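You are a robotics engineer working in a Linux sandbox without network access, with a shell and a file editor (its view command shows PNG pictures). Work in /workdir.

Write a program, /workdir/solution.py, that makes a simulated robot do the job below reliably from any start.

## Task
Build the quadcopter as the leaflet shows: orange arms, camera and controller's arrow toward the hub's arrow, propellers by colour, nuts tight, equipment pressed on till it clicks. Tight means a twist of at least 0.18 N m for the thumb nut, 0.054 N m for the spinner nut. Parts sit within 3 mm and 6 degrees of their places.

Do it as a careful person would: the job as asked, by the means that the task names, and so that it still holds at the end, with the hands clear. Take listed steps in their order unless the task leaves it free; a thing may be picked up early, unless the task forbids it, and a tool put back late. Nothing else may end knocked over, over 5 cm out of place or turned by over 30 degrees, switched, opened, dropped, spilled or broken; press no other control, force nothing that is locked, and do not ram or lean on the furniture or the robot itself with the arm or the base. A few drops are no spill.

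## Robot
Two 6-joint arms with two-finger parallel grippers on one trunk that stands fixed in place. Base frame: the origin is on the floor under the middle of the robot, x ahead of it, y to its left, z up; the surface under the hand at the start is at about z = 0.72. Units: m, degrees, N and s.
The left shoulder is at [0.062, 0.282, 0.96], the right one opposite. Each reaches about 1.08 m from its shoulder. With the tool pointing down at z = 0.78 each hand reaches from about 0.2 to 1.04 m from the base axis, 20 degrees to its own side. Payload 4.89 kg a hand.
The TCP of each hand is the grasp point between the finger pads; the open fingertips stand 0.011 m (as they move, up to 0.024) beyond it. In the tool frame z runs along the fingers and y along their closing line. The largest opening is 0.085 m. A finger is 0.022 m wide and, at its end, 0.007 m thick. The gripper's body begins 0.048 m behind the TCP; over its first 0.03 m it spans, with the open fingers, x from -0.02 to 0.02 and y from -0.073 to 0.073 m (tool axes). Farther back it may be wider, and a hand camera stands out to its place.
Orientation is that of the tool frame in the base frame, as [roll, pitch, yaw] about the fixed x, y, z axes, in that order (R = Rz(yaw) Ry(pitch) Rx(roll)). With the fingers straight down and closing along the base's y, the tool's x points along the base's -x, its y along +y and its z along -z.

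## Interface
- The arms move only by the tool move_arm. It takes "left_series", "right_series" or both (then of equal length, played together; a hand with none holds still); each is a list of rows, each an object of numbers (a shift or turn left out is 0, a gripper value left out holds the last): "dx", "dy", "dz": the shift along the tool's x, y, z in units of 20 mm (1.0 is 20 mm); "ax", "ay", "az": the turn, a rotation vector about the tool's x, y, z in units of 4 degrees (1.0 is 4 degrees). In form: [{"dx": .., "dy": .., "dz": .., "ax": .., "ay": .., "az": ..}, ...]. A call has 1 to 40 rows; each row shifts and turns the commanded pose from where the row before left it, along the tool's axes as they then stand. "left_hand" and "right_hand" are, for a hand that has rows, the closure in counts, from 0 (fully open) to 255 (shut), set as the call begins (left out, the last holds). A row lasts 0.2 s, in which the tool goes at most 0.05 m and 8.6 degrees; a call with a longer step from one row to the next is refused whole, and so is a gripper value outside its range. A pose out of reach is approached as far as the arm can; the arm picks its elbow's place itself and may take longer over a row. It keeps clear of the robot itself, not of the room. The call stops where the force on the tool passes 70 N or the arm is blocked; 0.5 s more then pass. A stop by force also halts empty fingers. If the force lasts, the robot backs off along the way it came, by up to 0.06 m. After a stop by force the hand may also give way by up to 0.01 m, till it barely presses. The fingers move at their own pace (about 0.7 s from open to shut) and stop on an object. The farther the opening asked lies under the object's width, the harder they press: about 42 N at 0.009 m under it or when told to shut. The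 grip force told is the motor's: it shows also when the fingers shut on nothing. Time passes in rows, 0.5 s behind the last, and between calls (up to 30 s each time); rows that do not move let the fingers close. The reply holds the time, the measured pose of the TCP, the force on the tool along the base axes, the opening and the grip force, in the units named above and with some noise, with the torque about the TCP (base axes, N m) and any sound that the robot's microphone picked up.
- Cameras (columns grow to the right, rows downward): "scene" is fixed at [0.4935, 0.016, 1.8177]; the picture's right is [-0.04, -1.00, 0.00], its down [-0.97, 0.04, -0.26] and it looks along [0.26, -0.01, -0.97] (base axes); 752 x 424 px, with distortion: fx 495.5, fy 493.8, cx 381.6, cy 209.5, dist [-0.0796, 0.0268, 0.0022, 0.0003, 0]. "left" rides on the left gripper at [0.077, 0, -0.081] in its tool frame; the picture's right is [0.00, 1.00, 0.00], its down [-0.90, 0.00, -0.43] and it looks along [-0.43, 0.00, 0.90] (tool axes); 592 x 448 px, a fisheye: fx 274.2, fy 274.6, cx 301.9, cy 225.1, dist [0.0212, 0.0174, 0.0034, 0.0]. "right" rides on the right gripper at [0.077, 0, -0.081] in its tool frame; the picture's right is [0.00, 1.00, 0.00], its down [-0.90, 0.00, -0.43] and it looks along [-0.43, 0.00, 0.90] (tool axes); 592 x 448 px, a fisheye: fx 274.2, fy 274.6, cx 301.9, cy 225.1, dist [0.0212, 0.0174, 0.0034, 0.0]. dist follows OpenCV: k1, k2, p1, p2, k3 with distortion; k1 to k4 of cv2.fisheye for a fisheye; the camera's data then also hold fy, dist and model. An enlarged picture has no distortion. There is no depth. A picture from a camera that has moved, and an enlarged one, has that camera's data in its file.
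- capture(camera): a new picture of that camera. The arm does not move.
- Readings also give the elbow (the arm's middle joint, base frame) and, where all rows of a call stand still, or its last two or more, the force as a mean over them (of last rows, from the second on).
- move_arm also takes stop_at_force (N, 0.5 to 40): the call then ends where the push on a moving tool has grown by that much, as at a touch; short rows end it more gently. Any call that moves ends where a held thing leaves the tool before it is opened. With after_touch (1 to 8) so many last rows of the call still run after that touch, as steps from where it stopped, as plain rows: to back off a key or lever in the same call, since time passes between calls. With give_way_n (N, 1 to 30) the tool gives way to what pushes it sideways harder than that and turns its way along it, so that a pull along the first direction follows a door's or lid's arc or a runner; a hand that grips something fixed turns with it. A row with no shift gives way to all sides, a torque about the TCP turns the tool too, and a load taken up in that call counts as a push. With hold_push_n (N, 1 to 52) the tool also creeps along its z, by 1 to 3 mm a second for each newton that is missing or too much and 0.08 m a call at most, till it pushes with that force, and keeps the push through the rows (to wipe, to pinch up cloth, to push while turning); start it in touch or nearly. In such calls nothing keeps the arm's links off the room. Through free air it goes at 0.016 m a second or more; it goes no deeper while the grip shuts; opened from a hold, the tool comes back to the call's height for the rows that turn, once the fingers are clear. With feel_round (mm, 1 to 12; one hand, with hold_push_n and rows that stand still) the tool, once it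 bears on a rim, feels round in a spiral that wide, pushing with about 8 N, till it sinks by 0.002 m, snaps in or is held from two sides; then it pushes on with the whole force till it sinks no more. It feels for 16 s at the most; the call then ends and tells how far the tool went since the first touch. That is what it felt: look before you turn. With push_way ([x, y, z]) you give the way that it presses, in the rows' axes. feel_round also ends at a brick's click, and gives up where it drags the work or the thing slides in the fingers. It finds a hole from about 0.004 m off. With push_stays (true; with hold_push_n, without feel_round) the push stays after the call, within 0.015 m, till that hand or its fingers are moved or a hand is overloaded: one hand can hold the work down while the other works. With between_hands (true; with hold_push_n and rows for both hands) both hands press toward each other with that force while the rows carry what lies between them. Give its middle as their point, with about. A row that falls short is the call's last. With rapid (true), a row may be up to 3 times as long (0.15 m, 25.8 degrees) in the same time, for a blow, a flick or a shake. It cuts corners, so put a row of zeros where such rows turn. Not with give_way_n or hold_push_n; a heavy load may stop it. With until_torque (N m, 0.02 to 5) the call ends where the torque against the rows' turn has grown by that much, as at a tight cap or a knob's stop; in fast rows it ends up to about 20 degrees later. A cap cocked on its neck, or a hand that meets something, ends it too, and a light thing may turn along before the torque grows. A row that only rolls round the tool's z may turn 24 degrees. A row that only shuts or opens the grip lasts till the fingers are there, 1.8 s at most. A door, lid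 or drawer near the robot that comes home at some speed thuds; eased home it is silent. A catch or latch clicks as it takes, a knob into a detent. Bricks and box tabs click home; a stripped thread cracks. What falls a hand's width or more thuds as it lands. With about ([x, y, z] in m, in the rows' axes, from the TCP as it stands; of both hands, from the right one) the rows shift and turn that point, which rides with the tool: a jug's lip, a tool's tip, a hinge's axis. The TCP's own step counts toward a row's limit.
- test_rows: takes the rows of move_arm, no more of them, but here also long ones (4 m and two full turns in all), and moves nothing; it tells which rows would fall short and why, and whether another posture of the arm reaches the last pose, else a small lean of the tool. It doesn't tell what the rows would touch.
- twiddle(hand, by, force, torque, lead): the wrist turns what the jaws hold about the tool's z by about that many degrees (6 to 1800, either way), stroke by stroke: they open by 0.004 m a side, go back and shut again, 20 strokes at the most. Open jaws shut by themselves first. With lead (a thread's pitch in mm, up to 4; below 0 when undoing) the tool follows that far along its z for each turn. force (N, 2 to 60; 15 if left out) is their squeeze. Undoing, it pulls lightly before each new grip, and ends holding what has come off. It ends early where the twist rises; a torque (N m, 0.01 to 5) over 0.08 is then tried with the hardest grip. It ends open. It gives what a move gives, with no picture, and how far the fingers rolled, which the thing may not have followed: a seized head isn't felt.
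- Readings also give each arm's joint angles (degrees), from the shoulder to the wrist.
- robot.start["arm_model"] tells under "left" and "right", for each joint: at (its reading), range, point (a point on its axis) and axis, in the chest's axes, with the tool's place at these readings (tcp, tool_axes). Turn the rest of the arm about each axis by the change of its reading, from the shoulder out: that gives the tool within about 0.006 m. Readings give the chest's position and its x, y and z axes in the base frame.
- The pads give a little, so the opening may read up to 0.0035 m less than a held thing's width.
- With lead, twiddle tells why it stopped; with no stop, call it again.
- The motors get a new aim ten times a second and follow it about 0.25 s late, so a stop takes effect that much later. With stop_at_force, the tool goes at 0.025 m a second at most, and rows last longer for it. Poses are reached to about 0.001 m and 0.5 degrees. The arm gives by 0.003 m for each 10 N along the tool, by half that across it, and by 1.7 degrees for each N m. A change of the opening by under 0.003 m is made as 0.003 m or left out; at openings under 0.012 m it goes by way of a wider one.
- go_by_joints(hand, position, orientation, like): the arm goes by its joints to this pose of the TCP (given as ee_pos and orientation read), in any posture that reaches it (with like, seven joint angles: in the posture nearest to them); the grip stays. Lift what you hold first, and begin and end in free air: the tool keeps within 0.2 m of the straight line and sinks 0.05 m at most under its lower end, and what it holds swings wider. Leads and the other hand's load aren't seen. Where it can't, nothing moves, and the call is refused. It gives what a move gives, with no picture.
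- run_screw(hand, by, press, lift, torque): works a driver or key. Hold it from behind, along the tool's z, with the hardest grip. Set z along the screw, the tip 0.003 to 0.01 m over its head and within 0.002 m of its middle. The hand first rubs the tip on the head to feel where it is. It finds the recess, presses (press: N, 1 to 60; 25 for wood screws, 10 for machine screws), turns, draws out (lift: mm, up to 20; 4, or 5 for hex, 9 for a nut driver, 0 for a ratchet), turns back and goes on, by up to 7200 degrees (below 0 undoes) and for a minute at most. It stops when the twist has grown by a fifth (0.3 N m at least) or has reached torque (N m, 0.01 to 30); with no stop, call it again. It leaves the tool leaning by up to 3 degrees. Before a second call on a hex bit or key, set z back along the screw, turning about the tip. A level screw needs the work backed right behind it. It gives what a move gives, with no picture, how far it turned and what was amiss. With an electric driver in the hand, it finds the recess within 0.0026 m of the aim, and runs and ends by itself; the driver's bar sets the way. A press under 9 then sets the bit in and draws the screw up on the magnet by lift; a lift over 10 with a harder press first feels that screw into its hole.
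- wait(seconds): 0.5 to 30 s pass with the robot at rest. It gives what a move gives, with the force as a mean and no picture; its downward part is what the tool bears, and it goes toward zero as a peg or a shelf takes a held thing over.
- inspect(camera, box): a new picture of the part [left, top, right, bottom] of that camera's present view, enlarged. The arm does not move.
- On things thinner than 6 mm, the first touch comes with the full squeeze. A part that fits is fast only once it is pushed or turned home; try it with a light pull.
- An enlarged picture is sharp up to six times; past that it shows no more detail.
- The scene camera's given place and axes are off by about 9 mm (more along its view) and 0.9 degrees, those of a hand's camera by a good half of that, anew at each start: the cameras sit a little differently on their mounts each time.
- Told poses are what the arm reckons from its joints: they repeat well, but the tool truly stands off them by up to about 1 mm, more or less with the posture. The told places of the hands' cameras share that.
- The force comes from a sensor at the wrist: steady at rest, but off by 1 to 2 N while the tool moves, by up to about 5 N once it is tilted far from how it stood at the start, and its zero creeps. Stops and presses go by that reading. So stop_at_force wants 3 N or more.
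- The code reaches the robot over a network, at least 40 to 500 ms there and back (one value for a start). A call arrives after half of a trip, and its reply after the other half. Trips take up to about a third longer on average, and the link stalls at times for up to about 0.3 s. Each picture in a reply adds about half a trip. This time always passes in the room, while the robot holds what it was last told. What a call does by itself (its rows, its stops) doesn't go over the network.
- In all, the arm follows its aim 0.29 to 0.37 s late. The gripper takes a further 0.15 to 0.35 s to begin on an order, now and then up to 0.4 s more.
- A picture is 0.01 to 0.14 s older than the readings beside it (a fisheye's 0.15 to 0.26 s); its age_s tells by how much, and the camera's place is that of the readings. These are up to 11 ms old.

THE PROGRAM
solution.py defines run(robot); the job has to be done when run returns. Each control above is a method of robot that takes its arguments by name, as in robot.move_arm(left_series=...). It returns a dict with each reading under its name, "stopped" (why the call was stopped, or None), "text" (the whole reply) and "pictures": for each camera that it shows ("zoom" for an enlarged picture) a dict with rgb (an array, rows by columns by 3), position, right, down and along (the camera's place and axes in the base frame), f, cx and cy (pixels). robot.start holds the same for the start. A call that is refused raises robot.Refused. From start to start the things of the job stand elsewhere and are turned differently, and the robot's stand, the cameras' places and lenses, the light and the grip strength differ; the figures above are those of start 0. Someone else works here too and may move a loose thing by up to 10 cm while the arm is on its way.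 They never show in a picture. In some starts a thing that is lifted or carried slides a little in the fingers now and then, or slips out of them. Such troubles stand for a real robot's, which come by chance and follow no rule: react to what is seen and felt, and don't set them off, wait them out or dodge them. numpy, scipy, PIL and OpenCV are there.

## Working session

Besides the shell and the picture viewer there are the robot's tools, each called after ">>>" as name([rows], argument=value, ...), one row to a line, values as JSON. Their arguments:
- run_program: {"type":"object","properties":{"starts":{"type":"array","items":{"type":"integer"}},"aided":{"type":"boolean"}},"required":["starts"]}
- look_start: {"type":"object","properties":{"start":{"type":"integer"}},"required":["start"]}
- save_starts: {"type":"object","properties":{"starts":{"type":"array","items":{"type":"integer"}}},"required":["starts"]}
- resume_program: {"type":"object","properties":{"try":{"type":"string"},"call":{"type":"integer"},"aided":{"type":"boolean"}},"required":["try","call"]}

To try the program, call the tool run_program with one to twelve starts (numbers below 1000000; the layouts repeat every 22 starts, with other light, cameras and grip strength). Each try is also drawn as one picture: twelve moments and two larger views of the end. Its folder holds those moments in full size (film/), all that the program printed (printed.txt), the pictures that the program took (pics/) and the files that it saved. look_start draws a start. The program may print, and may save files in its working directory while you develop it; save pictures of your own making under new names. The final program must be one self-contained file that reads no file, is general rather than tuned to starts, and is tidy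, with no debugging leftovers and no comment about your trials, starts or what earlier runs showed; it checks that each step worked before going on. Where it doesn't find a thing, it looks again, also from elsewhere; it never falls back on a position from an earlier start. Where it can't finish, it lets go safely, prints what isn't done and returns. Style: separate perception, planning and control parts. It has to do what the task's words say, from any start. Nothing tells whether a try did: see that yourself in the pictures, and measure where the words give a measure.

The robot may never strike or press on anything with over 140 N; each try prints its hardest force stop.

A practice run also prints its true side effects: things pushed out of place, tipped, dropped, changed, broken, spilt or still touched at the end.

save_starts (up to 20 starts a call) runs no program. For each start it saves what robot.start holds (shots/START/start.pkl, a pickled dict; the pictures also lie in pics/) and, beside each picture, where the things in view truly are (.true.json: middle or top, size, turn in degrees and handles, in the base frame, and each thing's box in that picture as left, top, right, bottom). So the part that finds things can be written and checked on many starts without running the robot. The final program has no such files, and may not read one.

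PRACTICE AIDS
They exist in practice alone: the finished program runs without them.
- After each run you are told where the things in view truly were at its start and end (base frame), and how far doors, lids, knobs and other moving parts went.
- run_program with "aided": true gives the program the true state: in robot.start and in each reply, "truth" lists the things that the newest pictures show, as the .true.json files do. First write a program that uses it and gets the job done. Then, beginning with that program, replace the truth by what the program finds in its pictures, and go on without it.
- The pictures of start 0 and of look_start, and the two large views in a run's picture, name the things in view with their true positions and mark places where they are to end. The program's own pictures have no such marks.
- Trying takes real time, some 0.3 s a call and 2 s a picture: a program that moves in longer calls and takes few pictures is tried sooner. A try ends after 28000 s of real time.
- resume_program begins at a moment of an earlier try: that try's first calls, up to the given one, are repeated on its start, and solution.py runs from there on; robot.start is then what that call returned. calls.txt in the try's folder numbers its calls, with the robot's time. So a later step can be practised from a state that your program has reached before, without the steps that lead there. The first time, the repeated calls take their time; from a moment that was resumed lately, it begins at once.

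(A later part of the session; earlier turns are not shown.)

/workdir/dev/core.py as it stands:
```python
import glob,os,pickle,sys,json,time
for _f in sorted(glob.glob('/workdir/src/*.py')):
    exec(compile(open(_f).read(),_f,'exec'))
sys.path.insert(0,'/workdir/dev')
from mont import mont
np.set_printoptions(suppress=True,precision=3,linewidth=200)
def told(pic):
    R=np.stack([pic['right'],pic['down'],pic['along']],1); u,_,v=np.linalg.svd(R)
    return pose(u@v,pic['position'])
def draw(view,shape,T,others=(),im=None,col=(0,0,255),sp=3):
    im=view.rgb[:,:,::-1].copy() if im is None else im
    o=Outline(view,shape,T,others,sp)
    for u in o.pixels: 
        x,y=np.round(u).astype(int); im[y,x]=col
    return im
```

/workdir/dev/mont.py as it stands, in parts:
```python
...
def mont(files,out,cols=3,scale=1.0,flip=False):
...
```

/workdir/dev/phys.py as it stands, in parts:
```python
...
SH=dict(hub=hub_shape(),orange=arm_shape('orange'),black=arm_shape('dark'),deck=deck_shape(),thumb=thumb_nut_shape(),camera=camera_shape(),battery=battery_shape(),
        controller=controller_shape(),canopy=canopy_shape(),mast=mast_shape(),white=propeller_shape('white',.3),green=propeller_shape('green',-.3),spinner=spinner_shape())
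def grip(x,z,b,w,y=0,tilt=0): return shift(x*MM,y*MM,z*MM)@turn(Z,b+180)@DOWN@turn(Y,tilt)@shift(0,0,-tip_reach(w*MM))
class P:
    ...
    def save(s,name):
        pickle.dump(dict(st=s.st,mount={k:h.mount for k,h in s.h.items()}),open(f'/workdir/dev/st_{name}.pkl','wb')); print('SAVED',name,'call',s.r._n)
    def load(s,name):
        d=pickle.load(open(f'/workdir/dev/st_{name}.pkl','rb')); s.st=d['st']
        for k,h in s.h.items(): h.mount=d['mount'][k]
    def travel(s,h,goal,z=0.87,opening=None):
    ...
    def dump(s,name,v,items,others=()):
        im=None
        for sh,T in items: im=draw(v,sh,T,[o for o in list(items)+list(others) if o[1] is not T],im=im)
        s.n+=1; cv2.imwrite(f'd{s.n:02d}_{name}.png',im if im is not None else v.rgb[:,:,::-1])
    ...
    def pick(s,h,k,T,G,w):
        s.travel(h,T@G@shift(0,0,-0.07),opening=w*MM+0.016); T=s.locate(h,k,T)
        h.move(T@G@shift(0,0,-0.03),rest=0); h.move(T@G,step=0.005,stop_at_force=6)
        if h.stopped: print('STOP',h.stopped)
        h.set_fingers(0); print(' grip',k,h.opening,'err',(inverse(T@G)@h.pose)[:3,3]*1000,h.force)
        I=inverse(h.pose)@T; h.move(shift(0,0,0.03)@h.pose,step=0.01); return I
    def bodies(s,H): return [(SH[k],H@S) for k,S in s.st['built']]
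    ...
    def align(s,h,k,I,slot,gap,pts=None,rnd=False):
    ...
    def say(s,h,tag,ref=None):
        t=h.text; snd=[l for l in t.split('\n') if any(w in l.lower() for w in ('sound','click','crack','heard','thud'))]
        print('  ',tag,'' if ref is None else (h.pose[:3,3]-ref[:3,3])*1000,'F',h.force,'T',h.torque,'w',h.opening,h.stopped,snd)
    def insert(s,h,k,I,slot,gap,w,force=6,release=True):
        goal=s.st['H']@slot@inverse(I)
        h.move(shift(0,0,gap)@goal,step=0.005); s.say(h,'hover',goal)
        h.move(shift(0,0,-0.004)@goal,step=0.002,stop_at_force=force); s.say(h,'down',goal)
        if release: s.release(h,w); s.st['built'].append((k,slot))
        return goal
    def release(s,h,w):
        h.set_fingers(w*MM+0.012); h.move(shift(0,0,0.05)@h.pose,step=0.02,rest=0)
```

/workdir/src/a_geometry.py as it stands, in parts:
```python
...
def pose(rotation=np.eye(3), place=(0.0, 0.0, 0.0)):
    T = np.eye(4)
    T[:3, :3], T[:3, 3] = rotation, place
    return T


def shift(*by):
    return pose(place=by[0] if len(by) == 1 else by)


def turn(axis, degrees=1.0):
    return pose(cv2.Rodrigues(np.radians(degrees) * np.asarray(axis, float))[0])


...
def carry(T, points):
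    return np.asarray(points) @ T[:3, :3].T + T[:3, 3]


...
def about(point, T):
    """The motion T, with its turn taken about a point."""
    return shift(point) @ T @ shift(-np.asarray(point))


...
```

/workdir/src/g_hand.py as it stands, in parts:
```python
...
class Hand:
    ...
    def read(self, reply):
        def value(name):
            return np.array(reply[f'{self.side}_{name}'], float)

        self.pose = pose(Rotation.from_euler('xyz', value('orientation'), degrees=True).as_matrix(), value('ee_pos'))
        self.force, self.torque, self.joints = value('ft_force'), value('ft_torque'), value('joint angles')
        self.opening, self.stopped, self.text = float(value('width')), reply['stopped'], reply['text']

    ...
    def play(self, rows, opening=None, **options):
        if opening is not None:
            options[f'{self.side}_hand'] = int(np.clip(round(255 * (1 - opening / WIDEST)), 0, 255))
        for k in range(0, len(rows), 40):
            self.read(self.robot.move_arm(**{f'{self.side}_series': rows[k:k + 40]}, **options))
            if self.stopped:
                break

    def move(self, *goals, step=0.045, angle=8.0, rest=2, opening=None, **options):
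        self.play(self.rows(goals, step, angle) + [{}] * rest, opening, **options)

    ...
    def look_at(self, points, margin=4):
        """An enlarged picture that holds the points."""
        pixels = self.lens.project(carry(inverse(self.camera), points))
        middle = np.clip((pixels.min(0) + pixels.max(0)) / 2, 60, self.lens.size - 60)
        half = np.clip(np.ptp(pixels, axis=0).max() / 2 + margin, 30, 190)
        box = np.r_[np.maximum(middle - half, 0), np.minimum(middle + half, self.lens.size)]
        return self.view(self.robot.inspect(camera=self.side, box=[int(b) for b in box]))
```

View /workdir/runs/009_start6/film.png

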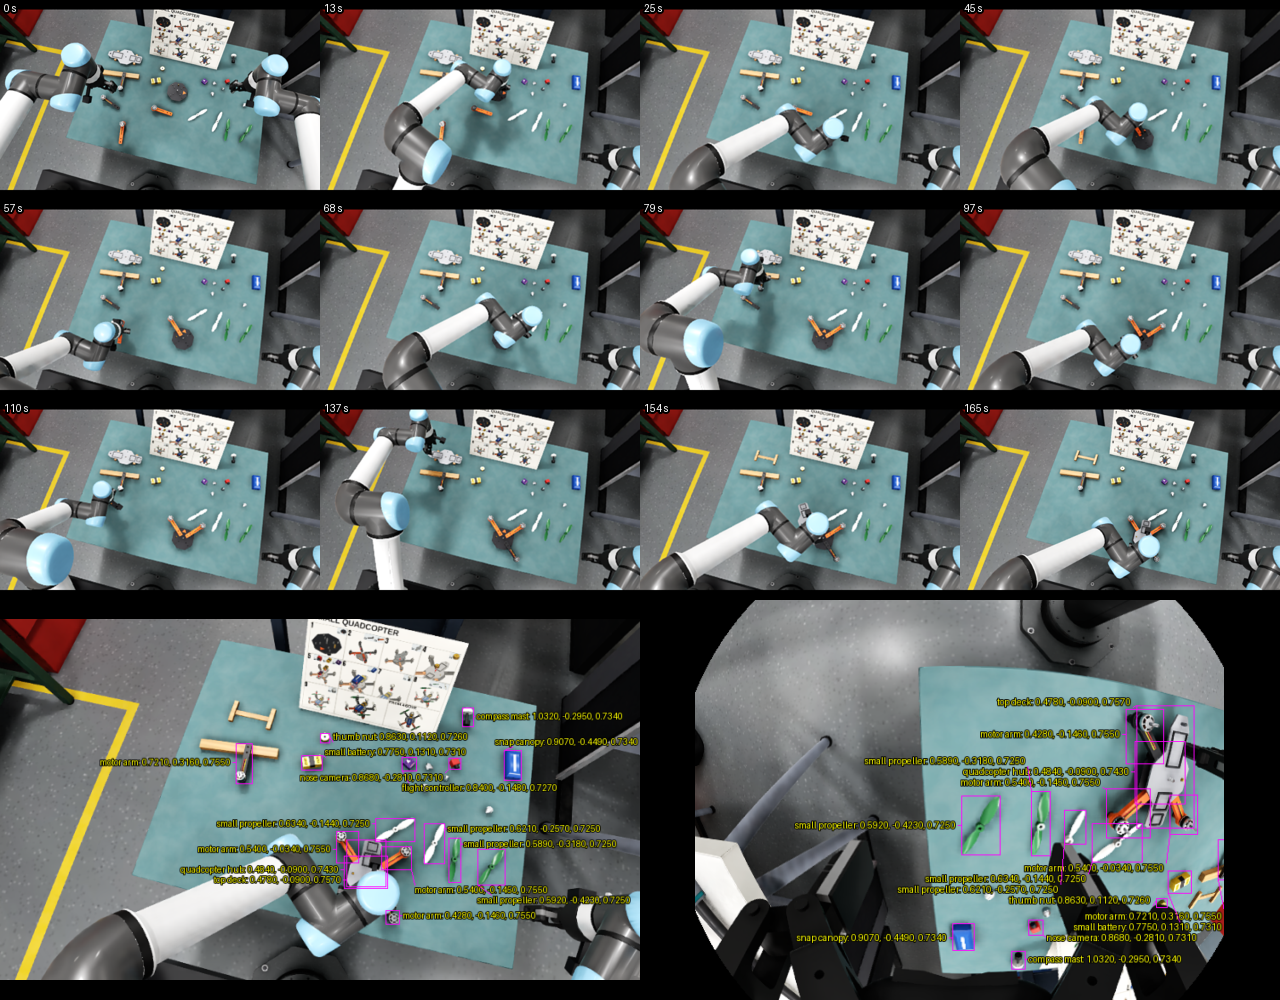

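```bash
cd /workdir; ls runs/009_start6; head -12 runs/009_start6/printed.txt; python3 -c "
import sys,glob; sys.path.insert(0,'dev'); from mont import mont
f=sorted(glob.glob('runs/009_start6/d*.png')); mont([f[i] for i in (1,2,3,9,11,12)],'v/m.png',3)"
```

```text
calls.txt
d01_loc_hub.png
d02_loc_hub.png
d03_loc_orange.png
d04_al_orange.png
d05_loc_orange.png
d06_al_orange.png
d07_loc_black.png
d08_al_black.png
d09_loc_black.png
d10_al_black.png
d11_loc_deck.png
d12_al_deck.png
d13_end.png
film
film.png
pics
printed.txt
solution.py
 locate hub [ 0.737 -0.004  0.72 ] -88.26040351181575 q 0.69
 grip hub 0.0057 err [-0.095  0.874  0.652] [ 0.7 -0.5  0.7]
   hub down [-0.126  0.005  0.041] F [-0.3 -0.2  1.4] T [ 0.04 -0.02  0.02] w 0.0057 stopped in row 9 (left hand): the force on the tool changed by as much as was asked; the commanded pose now lies on the row's line, as far along as the tool got []
 locate hub [ 0.484 -0.09   0.72 ] -0.11615147814685327 q 0.69
SAVED hub call 13
 locate orange [0.603 0.01  0.703] 86.58800832642441 q 0.68
 grip orange 0.018 err [ 0.177 -0.359 -0.129] [ 0.9 -0.7  0.3]
 align orange inhand [ 0.118 -0.461 -0.409] [ 0.041  0.281 -0.079] q 0.64 asm [ 0.096 -0.128  0.074] [ 0.008 -0.006 -0.001] q 0.67
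   hover [ 0.574 -0.184 11.965] F [ 0.1 -0.1  0. ] T [0.03 0.03 0.  ] w 0.018 None []
   down [0.374 0.116 0.065] F [0.  0.  0.7] T [ 0.   -0.01 -0.01] w 0.018 stopped in row 9 (left hand): the force on the tool changed by as much as was asked; the commanded pose now lies on the row's line, as far along as the tool got []
 locate orange [0.395 0.231 0.703] 7.197307341620541 q 0.66
 grip orange 0.018 err [0.172 0.14  0.33 ] [-0.3 -1.1 -0.3]
```

View /workdir/v/m.png

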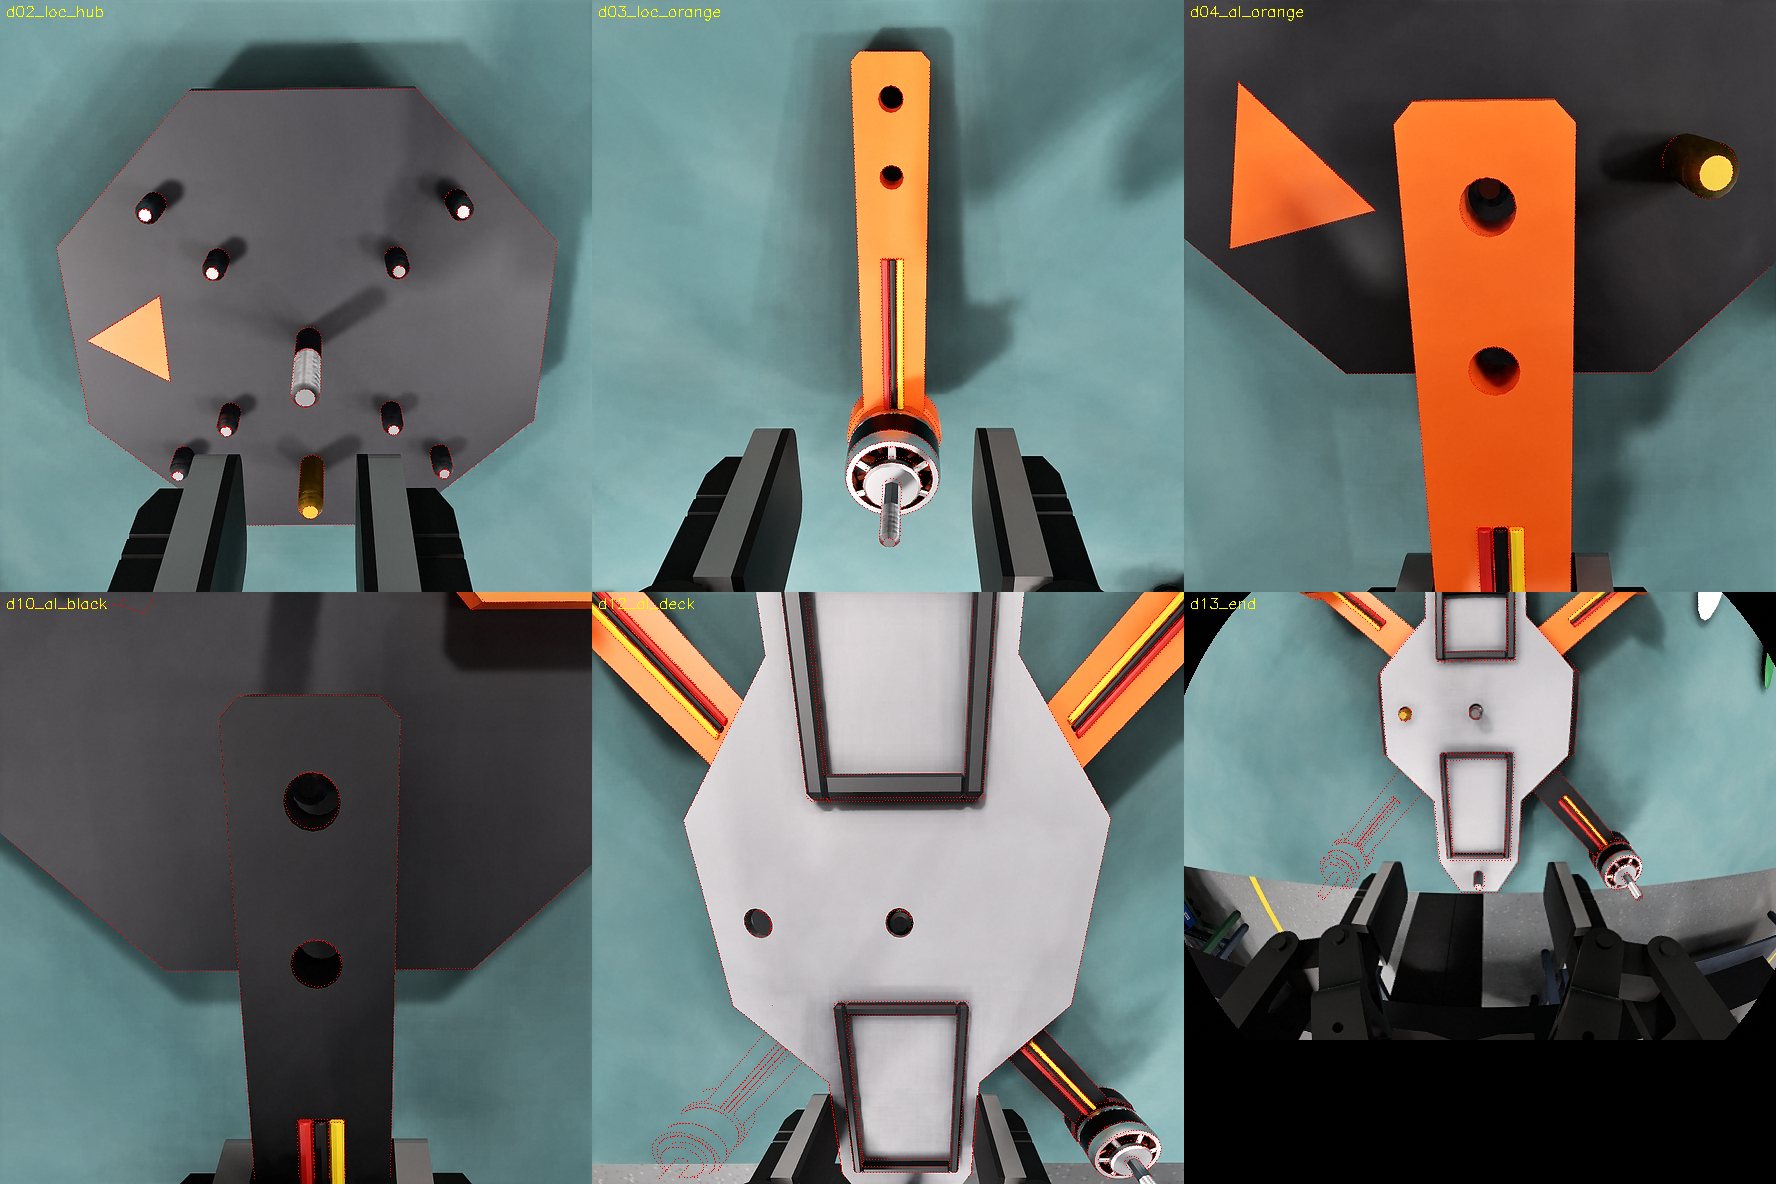

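```bash
cd /workdir; cat > solution.py <<'E'
import sys; sys.path.insert(0,'/workdir/dev')
from phys import *
def run(robot):
    p=P(robot); L,R=p.h['left'],p.h['right']; p.load('hub')
    arms=[('orange',(0.606,0.054),87,11,45,180),('orange',(0.438,0.237),7,11,-45,180),('black',(0.721,0.316),-175,0,135,0),('black',(0.585,0.347),70,11,-135,180)]
    for k,c,yaw,tilt,az,b in arms:
        T=shift(*c,0)@turn(Z,yaw)@turn(Y,-11.05 if tilt else 0); pts=carry(T,SH[k].points); T=shift(0,0,0.72-pts[:,2].min())@T
        T=shift(*(np.array(c)-carry(T,SH[k].middle)[:2]),0)@T
        G=grip(62,14,b,18); slot=turn(Z,az)@shift(0.028,0,0)
        I=p.pick(L,k,T,G,18); I=p.align(L,k,I,slot,0.014,SH[k].points[SH[k].points[:,0]<0.06]); p.insert(L,k,I,slot,0.012,18)
    p.save('arms')
    T=shift(0.885,0.353,0.732)@turn(Z,-90)@shift(0.007,0,0); G=grip(-64,-1,0,48,tilt=0)
    I=p.pick(L,'deck',T,G,48); slot=shift(0,0,0.029); pts=np.array([[-.05,-.05,0],[.05,.05,0],[-.05,.05,0],[.05,-.05,0]])
    I=p.align(L,'deck',I,slot,0.024,pts); p.insert(L,'deck',I,slot,0.021,48); p.save('deck')
    T=shift(0.863,0.112,0.72); G=grip(0,5,180,26); slot=shift(0,0,0.033)
    I=p.pick(L,'thumb',T,G,26); I=p.align(L,'thumb',I,slot,0.018,pts); g=p.insert(L,'thumb',I,slot,0.016,26,release=False); p.save('thumbon')
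    for k in range(4):
        L.read(robot.twiddle(hand='left',by=720,force=15,torque=0.22,lead=1.0)); print(L.text[:900]); p.say(L,'tw',g)
        v=L.look_at(carry(p.st['H']@slot,pts*0.7)); p.dump('tw',v,p.bodies(p.st['H']))
E
python3 -c "import solution"
```

```text
(no output)
```

>>> resume_program(try="009_start6", call=13, aided=true)

```text
start 6: the program crashed; ended at 29 s after 0 calls; force stops 0; side effects: none; picture: runs/010_start6/film.png
truly, at the start (base frame, m): quadcopter hub middle [0.738, -0.004, 0.743], turned 2.0 degrees; motor arm middle [0.606, 0.054, 0.748], turned 87.0 degrees; motor arm middle [0.438, 0.237, 0.748], turned 7.0 degrees; motor arm middle [0.721, 0.316, 0.755], turned -175.0 degrees; motor arm middle [0.585, 0.347, 0.748], turned 70.0 degrees; top deck middle [0.885, 0.353, 0.74], turned 0.0 degrees; small propeller middle [0.634, -0.144, 0.725], turned 133.0 degrees; small propeller middle [0.589, -0.318, 0.725], turned -2.0 degrees; small propeller middle [0.621, -0.257, 0.725], turned -16.0 degrees; small propeller middle [0.592, -0.423, 0.725], turned 153.0 degrees; thumb nut middle [0.863, 0.112, 0.726], turned -108.0 degrees; flight controller middle [0.84, -0.148, 0.727], turned 150.0 degrees; small battery middle [0.775, 0.131, 0.731], turned 23.0 degrees; nose camera middle [0.868, -0.281, 0.731], turned -59.0 degrees; snap canopy middle [0.907, -0.449, 0.734], turned -84.0 degrees; compass mast middle [1.032, -0.295, 0.734], turned 107.0 degrees
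truly, at the end (base frame, m): quadcopter hub middle [0.484, -0.09, 0.743], turned 90.0 degrees; motor arm middle [0.606, 0.054, 0.748], turned 87.0 degrees; motor arm middle [0.438, 0.237, 0.748], turned 7.0 degrees; motor arm middle [0.721, 0.316, 0.755], turned -175.0 degrees; motor arm middle [0.585, 0.347, 0.748], turned 70.0 degrees; top deck middle [0.885, 0.353, 0.74], turned 0.0 degrees; small propeller middle [0.634, -0.144, 0.725], turned 133.0 degrees; small propeller middle [0.589, -0.318, 0.725], turned -2.0 degrees; small propeller middle [0.621, -0.257, 0.725], turned -16.0 degrees; small propeller middle [0.592, -0.423, 0.725], turned 153.0 degrees; thumb nut middle [0.863, 0.112, 0.726], turned -108.0 degrees; flight controller middle [0.84, -0.148, 0.727], turned 150.0 degrees; small battery middle [0.775, 0.131, 0.731], turned 23.0 degrees; nose camera middle [0.868, -0.281, 0.731], turned -59.0 degrees; snap canopy middle [0.907, -0.449, 0.734], turned -84.0 degrees; compass mast middle [1.032, -0.295, 0.734], turned 107.0 degrees
Traceback (most recent call last):
  File "solution.py", line 4, in run
    p=P(robot); L,R=p.h['left'],p.h['right']; p.load('hub')
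  File "/workdir/dev/phys.py", line 7, in __init__
    s.r=robot; s.h={k:Hand(robot,k) for k in SIDES}; s.n=0
                      ~~~~^^^^^^^^^
  File "/workdir/src/g_hand.py", line 11, in __init__
    self.lens = View(robot.start['pictures'][side], np.eye(4))
                     ~~~~~~~~~~~~~~~~~~~~~~~^^^^^^
KeyError: 'left'
```

```bash
cd /workdir; python3 - <<'E'
s=open('dev/phys.py').read()
s=s.replace("""        s.r=robot; s.h=""","""        if 'arm_model' not in robot.start:
            robot.start={**pickle.load(open('/workdir/shots/6/start.pkl','rb')),**{k:v for k,v in robot.move_arm(left_series=[{}]).items() if k!='pictures'}}
        s.r=robot; s.h=""")
open('dev/phys.py','w').write(s)
E
```

```text
(no output)
```

>>> resume_program(try="009_start6", call=13, aided=true)

```text
start 6: the program crashed; ended at 29 s after 0 calls; force stops 0; side effects: none; picture: runs/011_start6/film.png
truly, at the start (base frame, m): quadcopter hub middle [0.738, -0.004, 0.743], turned 2.0 degrees; motor arm middle [0.606, 0.054, 0.748], turned 87.0 degrees; motor arm middle [0.438, 0.237, 0.748], turned 7.0 degrees; motor arm middle [0.721, 0.316, 0.755], turned -175.0 degrees; motor arm middle [0.585, 0.347, 0.748], turned 70.0 degrees; top deck middle [0.885, 0.353, 0.74], turned 0.0 degrees; small propeller middle [0.634, -0.144, 0.725], turned 133.0 degrees; small propeller middle [0.589, -0.318, 0.725], turned -2.0 degrees; small propeller middle [0.621, -0.257, 0.725], turned -16.0 degrees; small propeller middle [0.592, -0.423, 0.725], turned 153.0 degrees; thumb nut middle [0.863, 0.112, 0.726], turned -108.0 degrees; flight controller middle [0.84, -0.148, 0.727], turned 150.0 degrees; small battery middle [0.775, 0.131, 0.731], turned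 23.0 degrees; nose camera middle [0.868, -0.281, 0.731], turned -59.0 degrees; snap canopy middle [0.907, -0.449, 0.734], turned -84.0 degrees; compass mast middle [1.032, -0.295, 0.734], turned 107.0 degrees
truly, at the end (base frame, m): quadcopter hub middle [0.484, -0.09, 0.743], turned 90.0 degrees; motor arm middle [0.606, 0.054, 0.748], turned 87.0 degrees; motor arm middle [0.438, 0.237, 0.748], turned 7.0 degrees; motor arm middle [0.721, 0.316, 0.755], turned -175.0 degrees; motor arm middle [0.585, 0.347, 0.748], turned 70.0 degrees; top deck middle [0.885, 0.353, 0.74], turned 0.0 degrees; small propeller middle [0.634, -0.144, 0.725], turned 133.0 degrees; small propeller middle [0.589, -0.318, 0.725], turned -2.0 degrees; small propeller middle [0.621, -0.257, 0.725], turned -16.0 degrees; small propeller middle [0.592, -0.423, 0.725], turned 153.0 degrees; thumb nut middle [0.863, 0.112, 0.726], turned -108.0 degrees; flight controller middle [0.84, -0.148, 0.727], turned 150.0 degrees; small battery middle [0.775, 0.131, 0.731], turned 23.0 degrees; nose camera middle [0.868, -0.281, 0.731], turned -59.0 degrees; snap canopy middle [0.907, -0.449, 0.734], turned -84.0 degrees; compass mast middle [1.032, -0.295, 0.734], turned 107.0 degrees
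Traceback (most recent call last):
  File "solution.py", line 4, in run
    p=P(robot); L,R=p.h['left'],p.h['right']; p.load('hub')
  File "/workdir/dev/phys.py", line 9, in __init__
    s.r=robot; s.h={k:Hand(robot,k) for k in SIDES}; s.n=0
                      ~~~~^^^^^^^^^
  File "/workdir/src/g_hand.py", line 11, in __init__
    self.lens = View(robot.start['pictures'][side], np.eye(4))
                     ~~~~~~~~~~~~~~~~~~~~~~~^^^^^^
KeyError: 'left'
```

```bash
cd /workdir; sed -i "s/if 'arm_model' not in robot.start:/if len(robot.start.get('pictures') or {})<3:/" dev/phys.py
```

```text
(no output)
```

>>> resume_program(try="009_start6", call=13, aided=true)

```text
start 6: the program ran to its end; ended at 348 s after 82 calls; force stops 0; side effects: none; picture: runs/012_start6/film.png
truly, at the start (base frame, m): quadcopter hub middle [0.738, -0.004, 0.743], turned 2.0 degrees; motor arm middle [0.606, 0.054, 0.748], turned 87.0 degrees; motor arm middle [0.438, 0.237, 0.748], turned 7.0 degrees; motor arm middle [0.721, 0.316, 0.755], turned -175.0 degrees; motor arm middle [0.585, 0.347, 0.748], turned 70.0 degrees; top deck middle [0.885, 0.353, 0.74], turned 0.0 degrees; small propeller middle [0.634, -0.144, 0.725], turned 133.0 degrees; small propeller middle [0.589, -0.318, 0.725], turned -2.0 degrees; small propeller middle [0.621, -0.257, 0.725], turned -16.0 degrees; small propeller middle [0.592, -0.423, 0.725], turned 153.0 degrees; thumb nut middle [0.863, 0.112, 0.726], turned -108.0 degrees; flight controller middle [0.84, -0.148, 0.727], turned 150.0 degrees; small battery middle [0.775, 0.131, 0.731], turned 23.0 degrees; nose camera middle [0.868, -0.281, 0.731], turned -59.0 degrees; snap canopy middle [0.907, -0.449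, 0.734], turned -84.0 degrees; compass mast middle [1.032, -0.295, 0.734], turned 107.0 degrees
truly, at the end (base frame, m): quadcopter hub middle [0.485, -0.089, 0.743], turned 86.0 degrees; motor arm middle [0.543, -0.036, 0.755], turned 44.0 degrees; motor arm middle [0.538, -0.147, 0.755], turned -46.0 degrees; motor arm middle [0.432, -0.031, 0.755], turned 134.0 degrees; motor arm middle [0.427, -0.142, 0.755], turned -136.0 degrees; top deck middle [0.477, -0.088, 0.757], turned 86.0 degrees; small propeller middle [0.634, -0.144, 0.725], turned 133.0 degrees; small propeller middle [0.589, -0.318, 0.725], turned -2.0 degrees; small propeller middle [0.621, -0.257, 0.725], turned -16.0 degrees; small propeller middle [0.592, -0.423, 0.725], turned 153.0 degrees; thumb nut middle [0.485, -0.089, 0.759], turned -134.0 degrees; flight controller middle [0.84, -0.148, 0.727], turned 150.0 degrees; small battery middle [0.775, 0.131, 0.731], turned 23.0 degrees; nose camera middle [0.868, -0.281, 0.731], turned -59.0 degrees; snap canopy middle [0.907, -0.449, 0.734], turned -84.0 degrees; compass mast middle [1.032, -0.295, 0.734], turned 107.0 degrees
 132.7, 90.8, -141.0]
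left_elbow: [0.2622, 0.248, 1.2921]
right_ee_pos: [0.4502, -0.4501, 1.0009]
right_orientation: [180.0, 0.1, 179.9]
right_ft_force: [0.5, 0.1, 0.1]
right_mean force: [0.44, -0.21, 0.05]
right_ft_torque: [-0.01, 0.08, -0.01]
right_width: 0.0852
right_grasp_force: 0.0
right_joint angles: [-24.4, -14.0, 0.0, 123.3, 109.4, 90.0, -24.4]
right_elbow: [-0.03, -0.3709, 1.372]
chest position: [-0.0001, 0.0001, 0.9599]
chest axes: [[1.0, 0.0, 0.0], [0.0, 1.0, 0.0], [0.0, 0.0, 1.0]]
fingers rolled: 720.0
strokes: 5
   tw [-0.91   0.54   0.504] F [-0.2 -0.1  0.4] T [ 0.03 -0.04 -0.01] w 0.036 None []
time: 326.1
left_ee_pos: [0.4844, -0.0885, 0.7813]
left_orientation: [-180.0, -0.6, -0.2]
left_ft_force: [-0.3, -0.1, 0.8]
left_mean force: [-0.2, -0.12, 0.71]
left_ft_torque: [0.02, -0.04, -0.02]
left_width: 0.036
left_grasp_force: 0.0
left_joint angles: [38.6, 38.3, 0.0, 95.4, 134.2, 90.4, -141.6]
left_elbow: [0.262, 0.2501, 1.293]
right_ee_pos: [0.4502, -0.4501, 1.0009]
right_orientation: [180.0, 0.1, 179.9]
right_ft_force: [0.5, -0.4, 0.4]
right_mean force: [0.4, -0.34, 0.2]
right_ft_torque: [0.06, 0.08, 0.0]
right_width: 0.0852
right_grasp_force: 0.0
right_joint angles: [-24.4, -14.0, 0.0, 123.3, 109.4, 90.0, -24.4]
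right_elbow: [-0.03, -0.3709, 1.372]
chest position: [-0.0001, 0.0001, 0.9599]
chest axes: [[1.0, 0.0, 0.0], [0.0, 1.0, 0.0], [0.0, 0.0, 1.0]]
fingers rolled: 720.0
strokes: 5
   tw [-0.91   2.14  -0.296] F [-0.3 -0.1  0.8] T [ 0.02 -0.04 -0.02] w 0.036 None []
time: 347.9
left_ee_pos: [0.4851, -0.0888, 0.7816]
left_orientation: [179.9, 0.2, 158.9]
left_ft_force: [0.0, 0.0, 0.6]
left_mean force: [0.01, 0.01, 0.68]
left_ft_torque: [0.0, -0.02, -0.02]
left_width: 0.0363
left_grasp_force: 0.1
left_joint angles: [38.5, 38.4, 0.0, 95.1, 133.7, 90.2, 17.4]
left_elbow: [0.262, 0.2501, 1.293]
right_ee_pos: [0.4502, -0.4501, 1.0009]
right_orientation: [180.0, 0.1, 179.9]
right_ft_force: [0.4, -0.3, 0.0]
right_mean force: [0.25, -0.31, 0.15]
right_ft_torque: [0.05, 0.06, 0.0]
right_width: 0.0852
right_grasp_force: 0.0
right_joint angles: [-24.4, -14.0, 0.0, 123.3, 109.4, 90.0, -24.4]
right_elbow: [-0.03, -0.3709, 1.372]
chest position: [-0.0001, 0.0001, 0.9599]
chest axes: [[1.0, 0.0, 0.0], [0.0, 1.0, 0.0], [0.0, 0.0, 1.0]]
fingers rolled: 16.0
strokes: 2
stopped: the twist at the wrist rose to the torque asked for
   tw [-0.21   1.84   0.004] F [0.  0.  0.6] T [ 0.   -0.02 -0.02] w 0.0363 the twist at the wrist rose to the torque asked for []
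```

```bash
cd /workdir; grep -vE '^(left_|right_|chest|time)' runs/012_start6/printed.txt | cut -c1-170 | sed -n '10,70p'; tail -22 runs/012_start6/calls.txt; python3 -c "
import sys,glob; sys.path.insert(0,'dev'); from mont import mont
f=sorted(glob.glob('runs/012_start6/d*.png')); mont([f[i] for i in (5,10,11,12,13,15)],'v/m.png',3,0.8)"
```

```text
   down [0.027 0.246 0.442] F [-0.8  0.   0.9] T [ 0.04 -0.08 -0.02] w 0.018 stopped in row 9 (left hand): the force on the tool changed by as much as was asked; the comm
 locate black [0.771 0.321 0.72 ] -174.82759230187125 q 0.61
 grip black 0.018 err [0.539 0.443 0.643] [0.4 0.5 0.7]
 align black inhand [ 0.007  0.992 -0.056] [-0.341 -0.062 -0.28 ] q 0.37 asm [ 0.313 -0.053  0.088] [-0.002 -0.007 -0.232] q 0.64
   hover [ 0.49  -0.027 11.864] F [ 0.1  0.1 -0.3] T [-0.02  0.02 -0.01] w 0.018 None []
   down [0.39  0.073 7.764] F [-0.6  0.3  0.2] T [ 0.03 -0.02 -0.01] w 0.018 stopped in row 5 (left hand): the force on the tool changed by as much as was asked; the comm
 locate black [0.57  0.306 0.703] 69.92980862785667 q 0.66
 grip black 0.018 err [ 0.332 -0.111  0.227] [ 0.  -0.4  0.2]
 align black inhand [ 0.058 -0.436 -0.239] [ 0.131  0.113 -0.078] q 0.47 asm [-0.437 -0.057  0.131] [0.    0.006 0.181] q 0.51
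   hover [-0.366 -1.097 11.347] F [0.  0.2 0.4] T [-0.02 -0.02  0.01] w 0.018 None []
   down [0.734 0.203 0.147] F [ 0.5 -0.7  0.5] T [0.05 0.03 0.01] w 0.018 stopped in row 9 (left hand): the force on the tool changed by as much as was asked; the command
SAVED arms call 51
 locate deck [0.885 0.346 0.732] -90.35394090359846 q 0.72
 grip deck 0.048 err [-0.486 -0.484 -0.856] [0.  0.3 3.1]
 align deck inhand [ 0.212 -0.15   0.227] [-0.121 -0.024  0.39 ] q 0.53 asm [ 0.419 -0.036  0.052] [-0.018  0.009  0.243] q 0.57
   hover [ 0.089  0.165 20.54 ] F [-0.3  0.2  0.6] T [-0.03 -0.01  0.01] w 0.048 None []
   down [0.289 0.065 0.04 ] F [-0.5  0.1  1.5] T [-0.04 -0.06  0.01] w 0.048 stopped in row 13 (left hand): the force on the tool changed by as much as was asked; the com
SAVED deck call 65
 locate thumb [0.863 0.113 0.72 ] 0.4035156231735909 q 0.47
 grip thumb 0.024 err [0.146 0.431 0.433] [ 0.4 -0.4  0.6]
 align thumb inhand [0.14  0.283 0.014] [ 0.009 -0.119 -0.008] q 0.72 asm [ 0.571 -0.154  0.097] [ 0.06   0.034 -0.561] q 0.41
   hover [-0.41   0.44  16.604] F [ 0.2 -0.4  0.4] T [0.06 0.02 0.01] w 0.024 None []
   down [-0.91   0.64   5.704] F [-0.2 -0.2  1.9] T [ 0.04 -0.01  0.  ] w 0.024 stopped in row 8 (left hand): the force on the tool changed by as much as was asked; the c
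SAVED thumbon call 75
fingers rolled: 720.0
strokes: 5
   tw [-1.41   1.04   3.004] F [ 0.5 -0.3  0.6] T [ 0.03  0.06 -0.03] w 0.0372 None []
fingers rolled: 720.0
strokes: 5
   tw [-0.91   0.54   0.504] F [-0.2 -0.1  0.4] T [ 0.03 -0.04 -0.01] w 0.036 None []
fingers rolled: 720.0
strokes: 5
   tw [-0.91   2.14  -0.296] F [-0.3 -0.1  0.8] T [ 0.02 -0.04 -0.02] w 0.036 None []
fingers rolled: 16.0
strokes: 2
stopped: the twist at the wrist rose to the torque asked for
   tw [-0.21   1.84   0.004] F [0.  0.  0.6] T [ 0.   -0.02 -0.02] w 0.0363 the twist at the wrist rose to the torque asked for []
74 152.8 s move_arm
75 156.1 s move_arm
76 157.7 s move_arm
77 159.0 s move_arm
78 166.3 s move_arm
79 166.3 s inspect
80 167.5 s move_arm
81 169.7 s move_arm
82 171.4 s move_arm
83 173.1 s move_arm
84 177.2 s move_arm
85 177.2 s inspect
86 178.9 s move_arm
87 181.1 s move_arm
88 223.2 s twiddle
89 223.3 s inspect
90 275.3 s twiddle
91 275.4 s inspect
92 326.1 s twiddle
93 326.2 s inspect
94 347.9 s twiddle
95 348.0 s inspect
```

View /workdir/v/m.png

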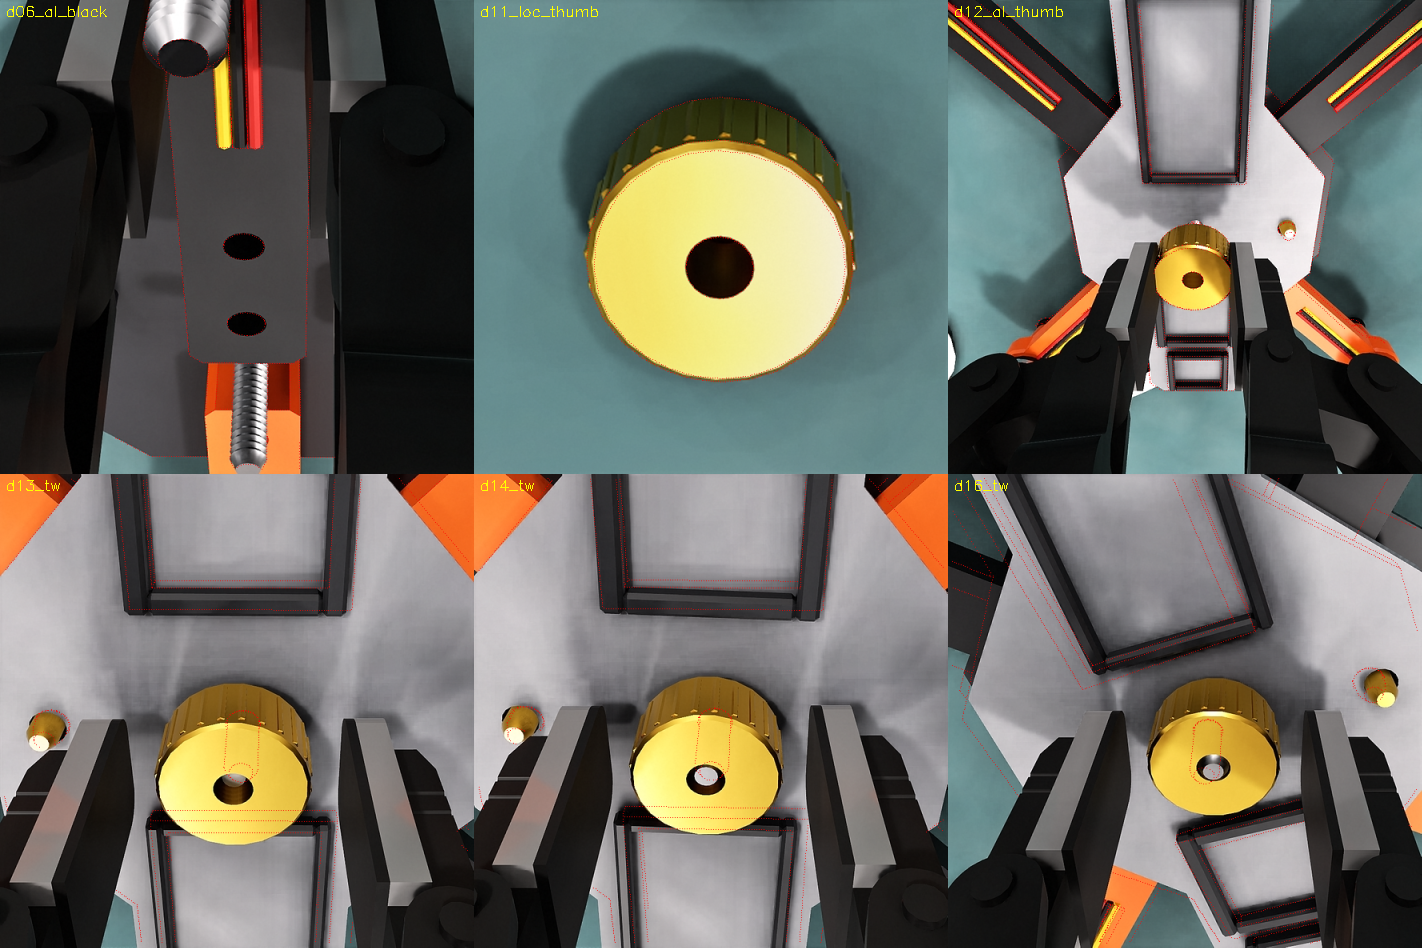

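```bash
cd /workdir; python3 - <<'E'
s=open('dev/phys.py').read()
s=s.replace("""snd=[l for l in t.split('\\n') if any(w in l.lower() for w in ('sound','click','crack','heard','thud'))]""","""snd=[l[:90] for l in t.split('\\n') if not l.startswith(('left','right','chest','time','stopped'))]""")
s=s.replace("h.opening,h.stopped,snd)","h.opening,(h.stopped or '')[:70],snd)")
s+='''    def press(s,h,goal,top=36,step=0.001):
        for k in range(16):
            h.play([dict(dz=step/0.02),{},{}]); s.say(h,'press',goal)
            if h.force[2]>top or 'click' in h.text: break
'''
open('dev/phys.py','w').write(s)
E
cat > solution.py <<'E'
import sys; sys.path.insert(0,'/workdir/dev')
from phys import *
def run(robot):
    p=P(robot); L,R=p.h['left'],p.h['right']; p.load('thumbon')
    p.st['H']=shift(0.485,-0.089,0.72)@turn(Z,-4); b=p.st['built']
    for i in range(1,5): b[i]=(b[i][0],b[i][1]@about((0.009,0,0),turn(Z,3)))
    b.append(('thumb',shift(0,0,0.033)))
    L.move(shift(0,0,0.05)@L.pose)
    pts=np.array([[-.04,-.04,0],[.04,.04,0],[-.04,.04,0],[.04,-.04,0]])
    for h,k,c,yaw,x,tz,w in ((R,'camera',(0.868,-0.281),-149,81,6,22),(L,'battery',(0.775,0.131),-67,-52.5,6,30),(R,'controller',(0.84,-0.148),60,44,4.5,28),(R,'canopy',(0.907,-0.449),-174+180,23,5,44)):
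        o=L if h is R else R
        p.travel(o,shift(0.45,0.45 if o is L else -0.45,1.0)@DOWN)
        T=shift(*c,0.72)@turn(Z,yaw)@shift(-SH[k].middle[0],0,0); G=grip(0,tz,180,w); slot=shift(x*MM,0,0.033)
        I=p.pick(h,k,T,G,w)
        if k=='canopy':
            p.travel(R,shift(0.55,-0.15,0.98)@DOWN,z=0.98)
            C=pose(np.array([[-1,0,0],[0,0,-1],[0,-1,0]]).T,(0.55,0.06,0.90))@turn(X,12)
            for a in (0,):
                R.move(shift(0.55,-0.15,0.98)@turn(X,60)@DOWN)
                p.travel(L,shift(0.55,0.02,1.02)@turn(Z,-90)@turn(Y,-50)@DOWN,z=1.0)
                v=L.look_at(carry(R.pose@I,SH[k].points)); p.dump('under',v,[]); pickle.dump((v,R.pose@I),open('under.pkl','wb'))
                p.travel(L,shift(0.45,0.45,1.0)@DOWN,z=1.0); R.move(shift(0.55,-0.15,0.98)@DOWN)
        I=p.align(h,k,I,slot,0.022 if k=='canopy' else 0.008,pts); g=p.insert(h,k,I,slot,0.018 if k=='canopy' else 0.005,w,force=4,release=False)
        p.save(k+'on'); p.press(h,g); p.release(h,w); b.append((k,slot))
        v=h.look_at(carry(p.st['H']@slot,pts)); p.dump('done',v,p.bodies(p.st['H'])); p.save(k)
E
python3 -c "import solution"
```

```text
(no output)
```

>>> resume_program(try="012_start6", call=95, aided=true)

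```text
start 6: the program ran to its end; ended at 563 s after 128 calls; force stops 0; side effects: none; picture: runs/013_start6/film.png
truly, at the start (base frame, m): quadcopter hub middle [0.738, -0.004, 0.743], turned 2.0 degrees; motor arm middle [0.606, 0.054, 0.748], turned 87.0 degrees; motor arm middle [0.438, 0.237, 0.748], turned 7.0 degrees; motor arm middle [0.721, 0.316, 0.755], turned -175.0 degrees; motor arm middle [0.585, 0.347, 0.748], turned 70.0 degrees; top deck middle [0.885, 0.353, 0.74], turned 0.0 degrees; small propeller middle [0.634, -0.144, 0.725], turned 133.0 degrees; small propeller middle [0.589, -0.318, 0.725], turned -2.0 degrees; small propeller middle [0.621, -0.257, 0.725], turned -16.0 degrees; small propeller middle [0.592, -0.423, 0.725], turned 153.0 degrees; thumb nut middle [0.863, 0.112, 0.726], turned -108.0 degrees; flight controller middle [0.84, -0.148, 0.727], turned 150.0 degrees; small battery middle [0.775, 0.131, 0.731], turned 23.0 degrees; nose camera middle [0.868, -0.281, 0.731], turned -59.0 degrees; snap canopy middle [0.907, -0.449, 0.734], turned -84.0 degrees; compass mast middle [1.032, -0.295, 0.734], turned 107.0 degrees
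truly, at the end (base frame, m): quadcopter hub middle [0.488, -0.088, 0.743], turned 86.0 degrees; motor arm middle [0.545, -0.035, 0.755], turned 44.0 degrees; motor arm middle [0.541, -0.147, 0.755], turned -47.0 degrees; motor arm middle [0.435, -0.031, 0.755], turned 134.0 degrees; motor arm middle [0.43, -0.141, 0.755], turned -136.0 degrees; top deck middle [0.481, -0.087, 0.757], turned 87.0 degrees; small propeller middle [0.634, -0.144, 0.725], turned 133.0 degrees; small propeller middle [0.589, -0.318, 0.725], turned -2.0 degrees; small propeller middle [0.621, -0.257, 0.725], turned -16.0 degrees; small propeller middle [0.592, -0.423, 0.725], turned 153.0 degrees; thumb nut middle [0.488, -0.088, 0.759], turned -134.0 degrees; flight controller middle [0.532, -0.09, 0.76], turned 86.0 degrees; small battery middle [0.436, -0.085, 0.764], turned 87.0 degrees; nose camera middle [0.574, -0.093, 0.764], turned 86.0 degrees; snap canopy middle [0.511, -0.089, 0.767], turned -94.0 degrees; compass mast middle [1.032, -0.295, 0.734], turned 107.0 degrees
[]
   press [0.103 0.546 0.763] F [-5.1 -2.5 22.6] T [-0.07  0.15  0.07] w 0.0279  []
   press [0.203 0.646 0.763] F [-5.5 -2.9 25.2] T [-0.08  0.19  0.06] w 0.0279  []
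   press [0.203 0.646 0.663] F [-4.1  0.4 26.4] T [-0.08  0.17  0.05] w 0.0279  []
   press [0.303 0.746 0.563] F [-4.1 -2.5 29.1] T [-0.11  0.15  0.06] w 0.0279  []
   press [0.703 0.746 0.063] F [-4.6 -0.4 30. ] T [-0.03  0.15  0.06] w 0.0279  []
   press [0.803 0.846 0.063] F [-4.6 -3.5 31.5] T [-0.01  0.18  0.05] w 0.0279  []
   press [0.903 0.846 0.063] F [-5.7 -0.9 33.8] T [-0.04  0.2   0.05] w 0.0279  []
SAVED controller call 93
 locate canopy [ 0.908 -0.449  0.719] 5.608331178566942 q 0.58
 grip canopy 0.0441 err [-0.272 -0.265  1.09 ] [0.1 0.  0.2]
 align canopy inhand [-0.129 -0.385  0.176] [ 0.115 -0.088 -0.068] q 0.4 asm [ 0.933  0.211 -0.117] [-0.033  0.032  0.199] q 0.51
   hover [-0.127 -0.038 17.894] F [0.3 0.7 0.2] T [-0.1   0.05  0.02] w 0.0441  []
   down [0.073 0.162 0.294] F [0.5 0.1 0.9] T [0.   0.07 0.01] w 0.0441 stopped in row 11 (right hand): the force on the tool changed by as mu []
SAVED canopyon call 110
   press [0.173 0.162 0.194] F [ 0.3 -0.1  2.7] T [0.02 0.08 0.01] w 0.0441  []
   press [-0.027  0.162  0.194] F [-0.5 -0.5  5.2] T [0.01 0.09 0.01] w 0.0441  []
   press [0.173 0.362 0.094] F [-0.6 -0.7  7.6] T [0.01 0.1  0.01] w 0.0441  []
   press [0.173 0.362 0.094] F [ 0.9 -0.1  9.7] T [-0.04  0.1   0.01] w 0.0441  []
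   press [0.173 0.462 0.094] F [ 0.4 -0.4 12.2] T [-0.02  0.1   0.01] w 0.0441  []
   press [ 0.173  0.562 -0.006] F [ 0.  -0.9 14.7] T [0.   0.12 0.01] w 0.0441  []
   press [ 0.273  0.662 -0.006] F [-0.6 -1.1 17.2] T [-0.05  0.14  0.01] w 0.0441  []
   press [-0.027  0.462 -0.806] F [-1.7 -2.7 17.5] T [0.   0.16 0.02] w 0.0441  ['heard: snap']
   press [ 0.073  0.462 -0.806] F [-3.8 -2.7 20.4] T [-0.01  0.23  0.03] w 0.0441  []
   press [ 0.073  0.462 -0.806] F [-2.  -2.1 21.8] T [-0.05  0.21  0.04] w 0.0441  []
   press [ 0.073  0.462 -0.806] F [-2.5 -2.2 24.6] T [-0.08  0.22  0.04] w 0.0441  []
   press [ 0.173  0.562 -0.906] F [-3.2 -2.5 26.8] T [-0.1   0.21  0.03] w 0.0441  []
   press [ 0.273  0.462 -1.406] F [-4.1 -2.4 26.9] T [-0.13  0.09  0.03] w 0.0441  []
   press [ 0.373  0.562 -1.906] F [-3.9 -2.5 27.8] T [-0.13  0.15  0.03] w 0.0441  []
   press [ 0.873  0.662 -2.906] F [-4.3 -2.8 27.8] T [-0.12  0.11  0.02] w 0.0441  []
   press [ 0.773  0.562 -3.806] F [-4.8 -3.4 29.9] T [-0.07  0.12  0.03] w 0.0441  []
SAVED canopy call 129
```

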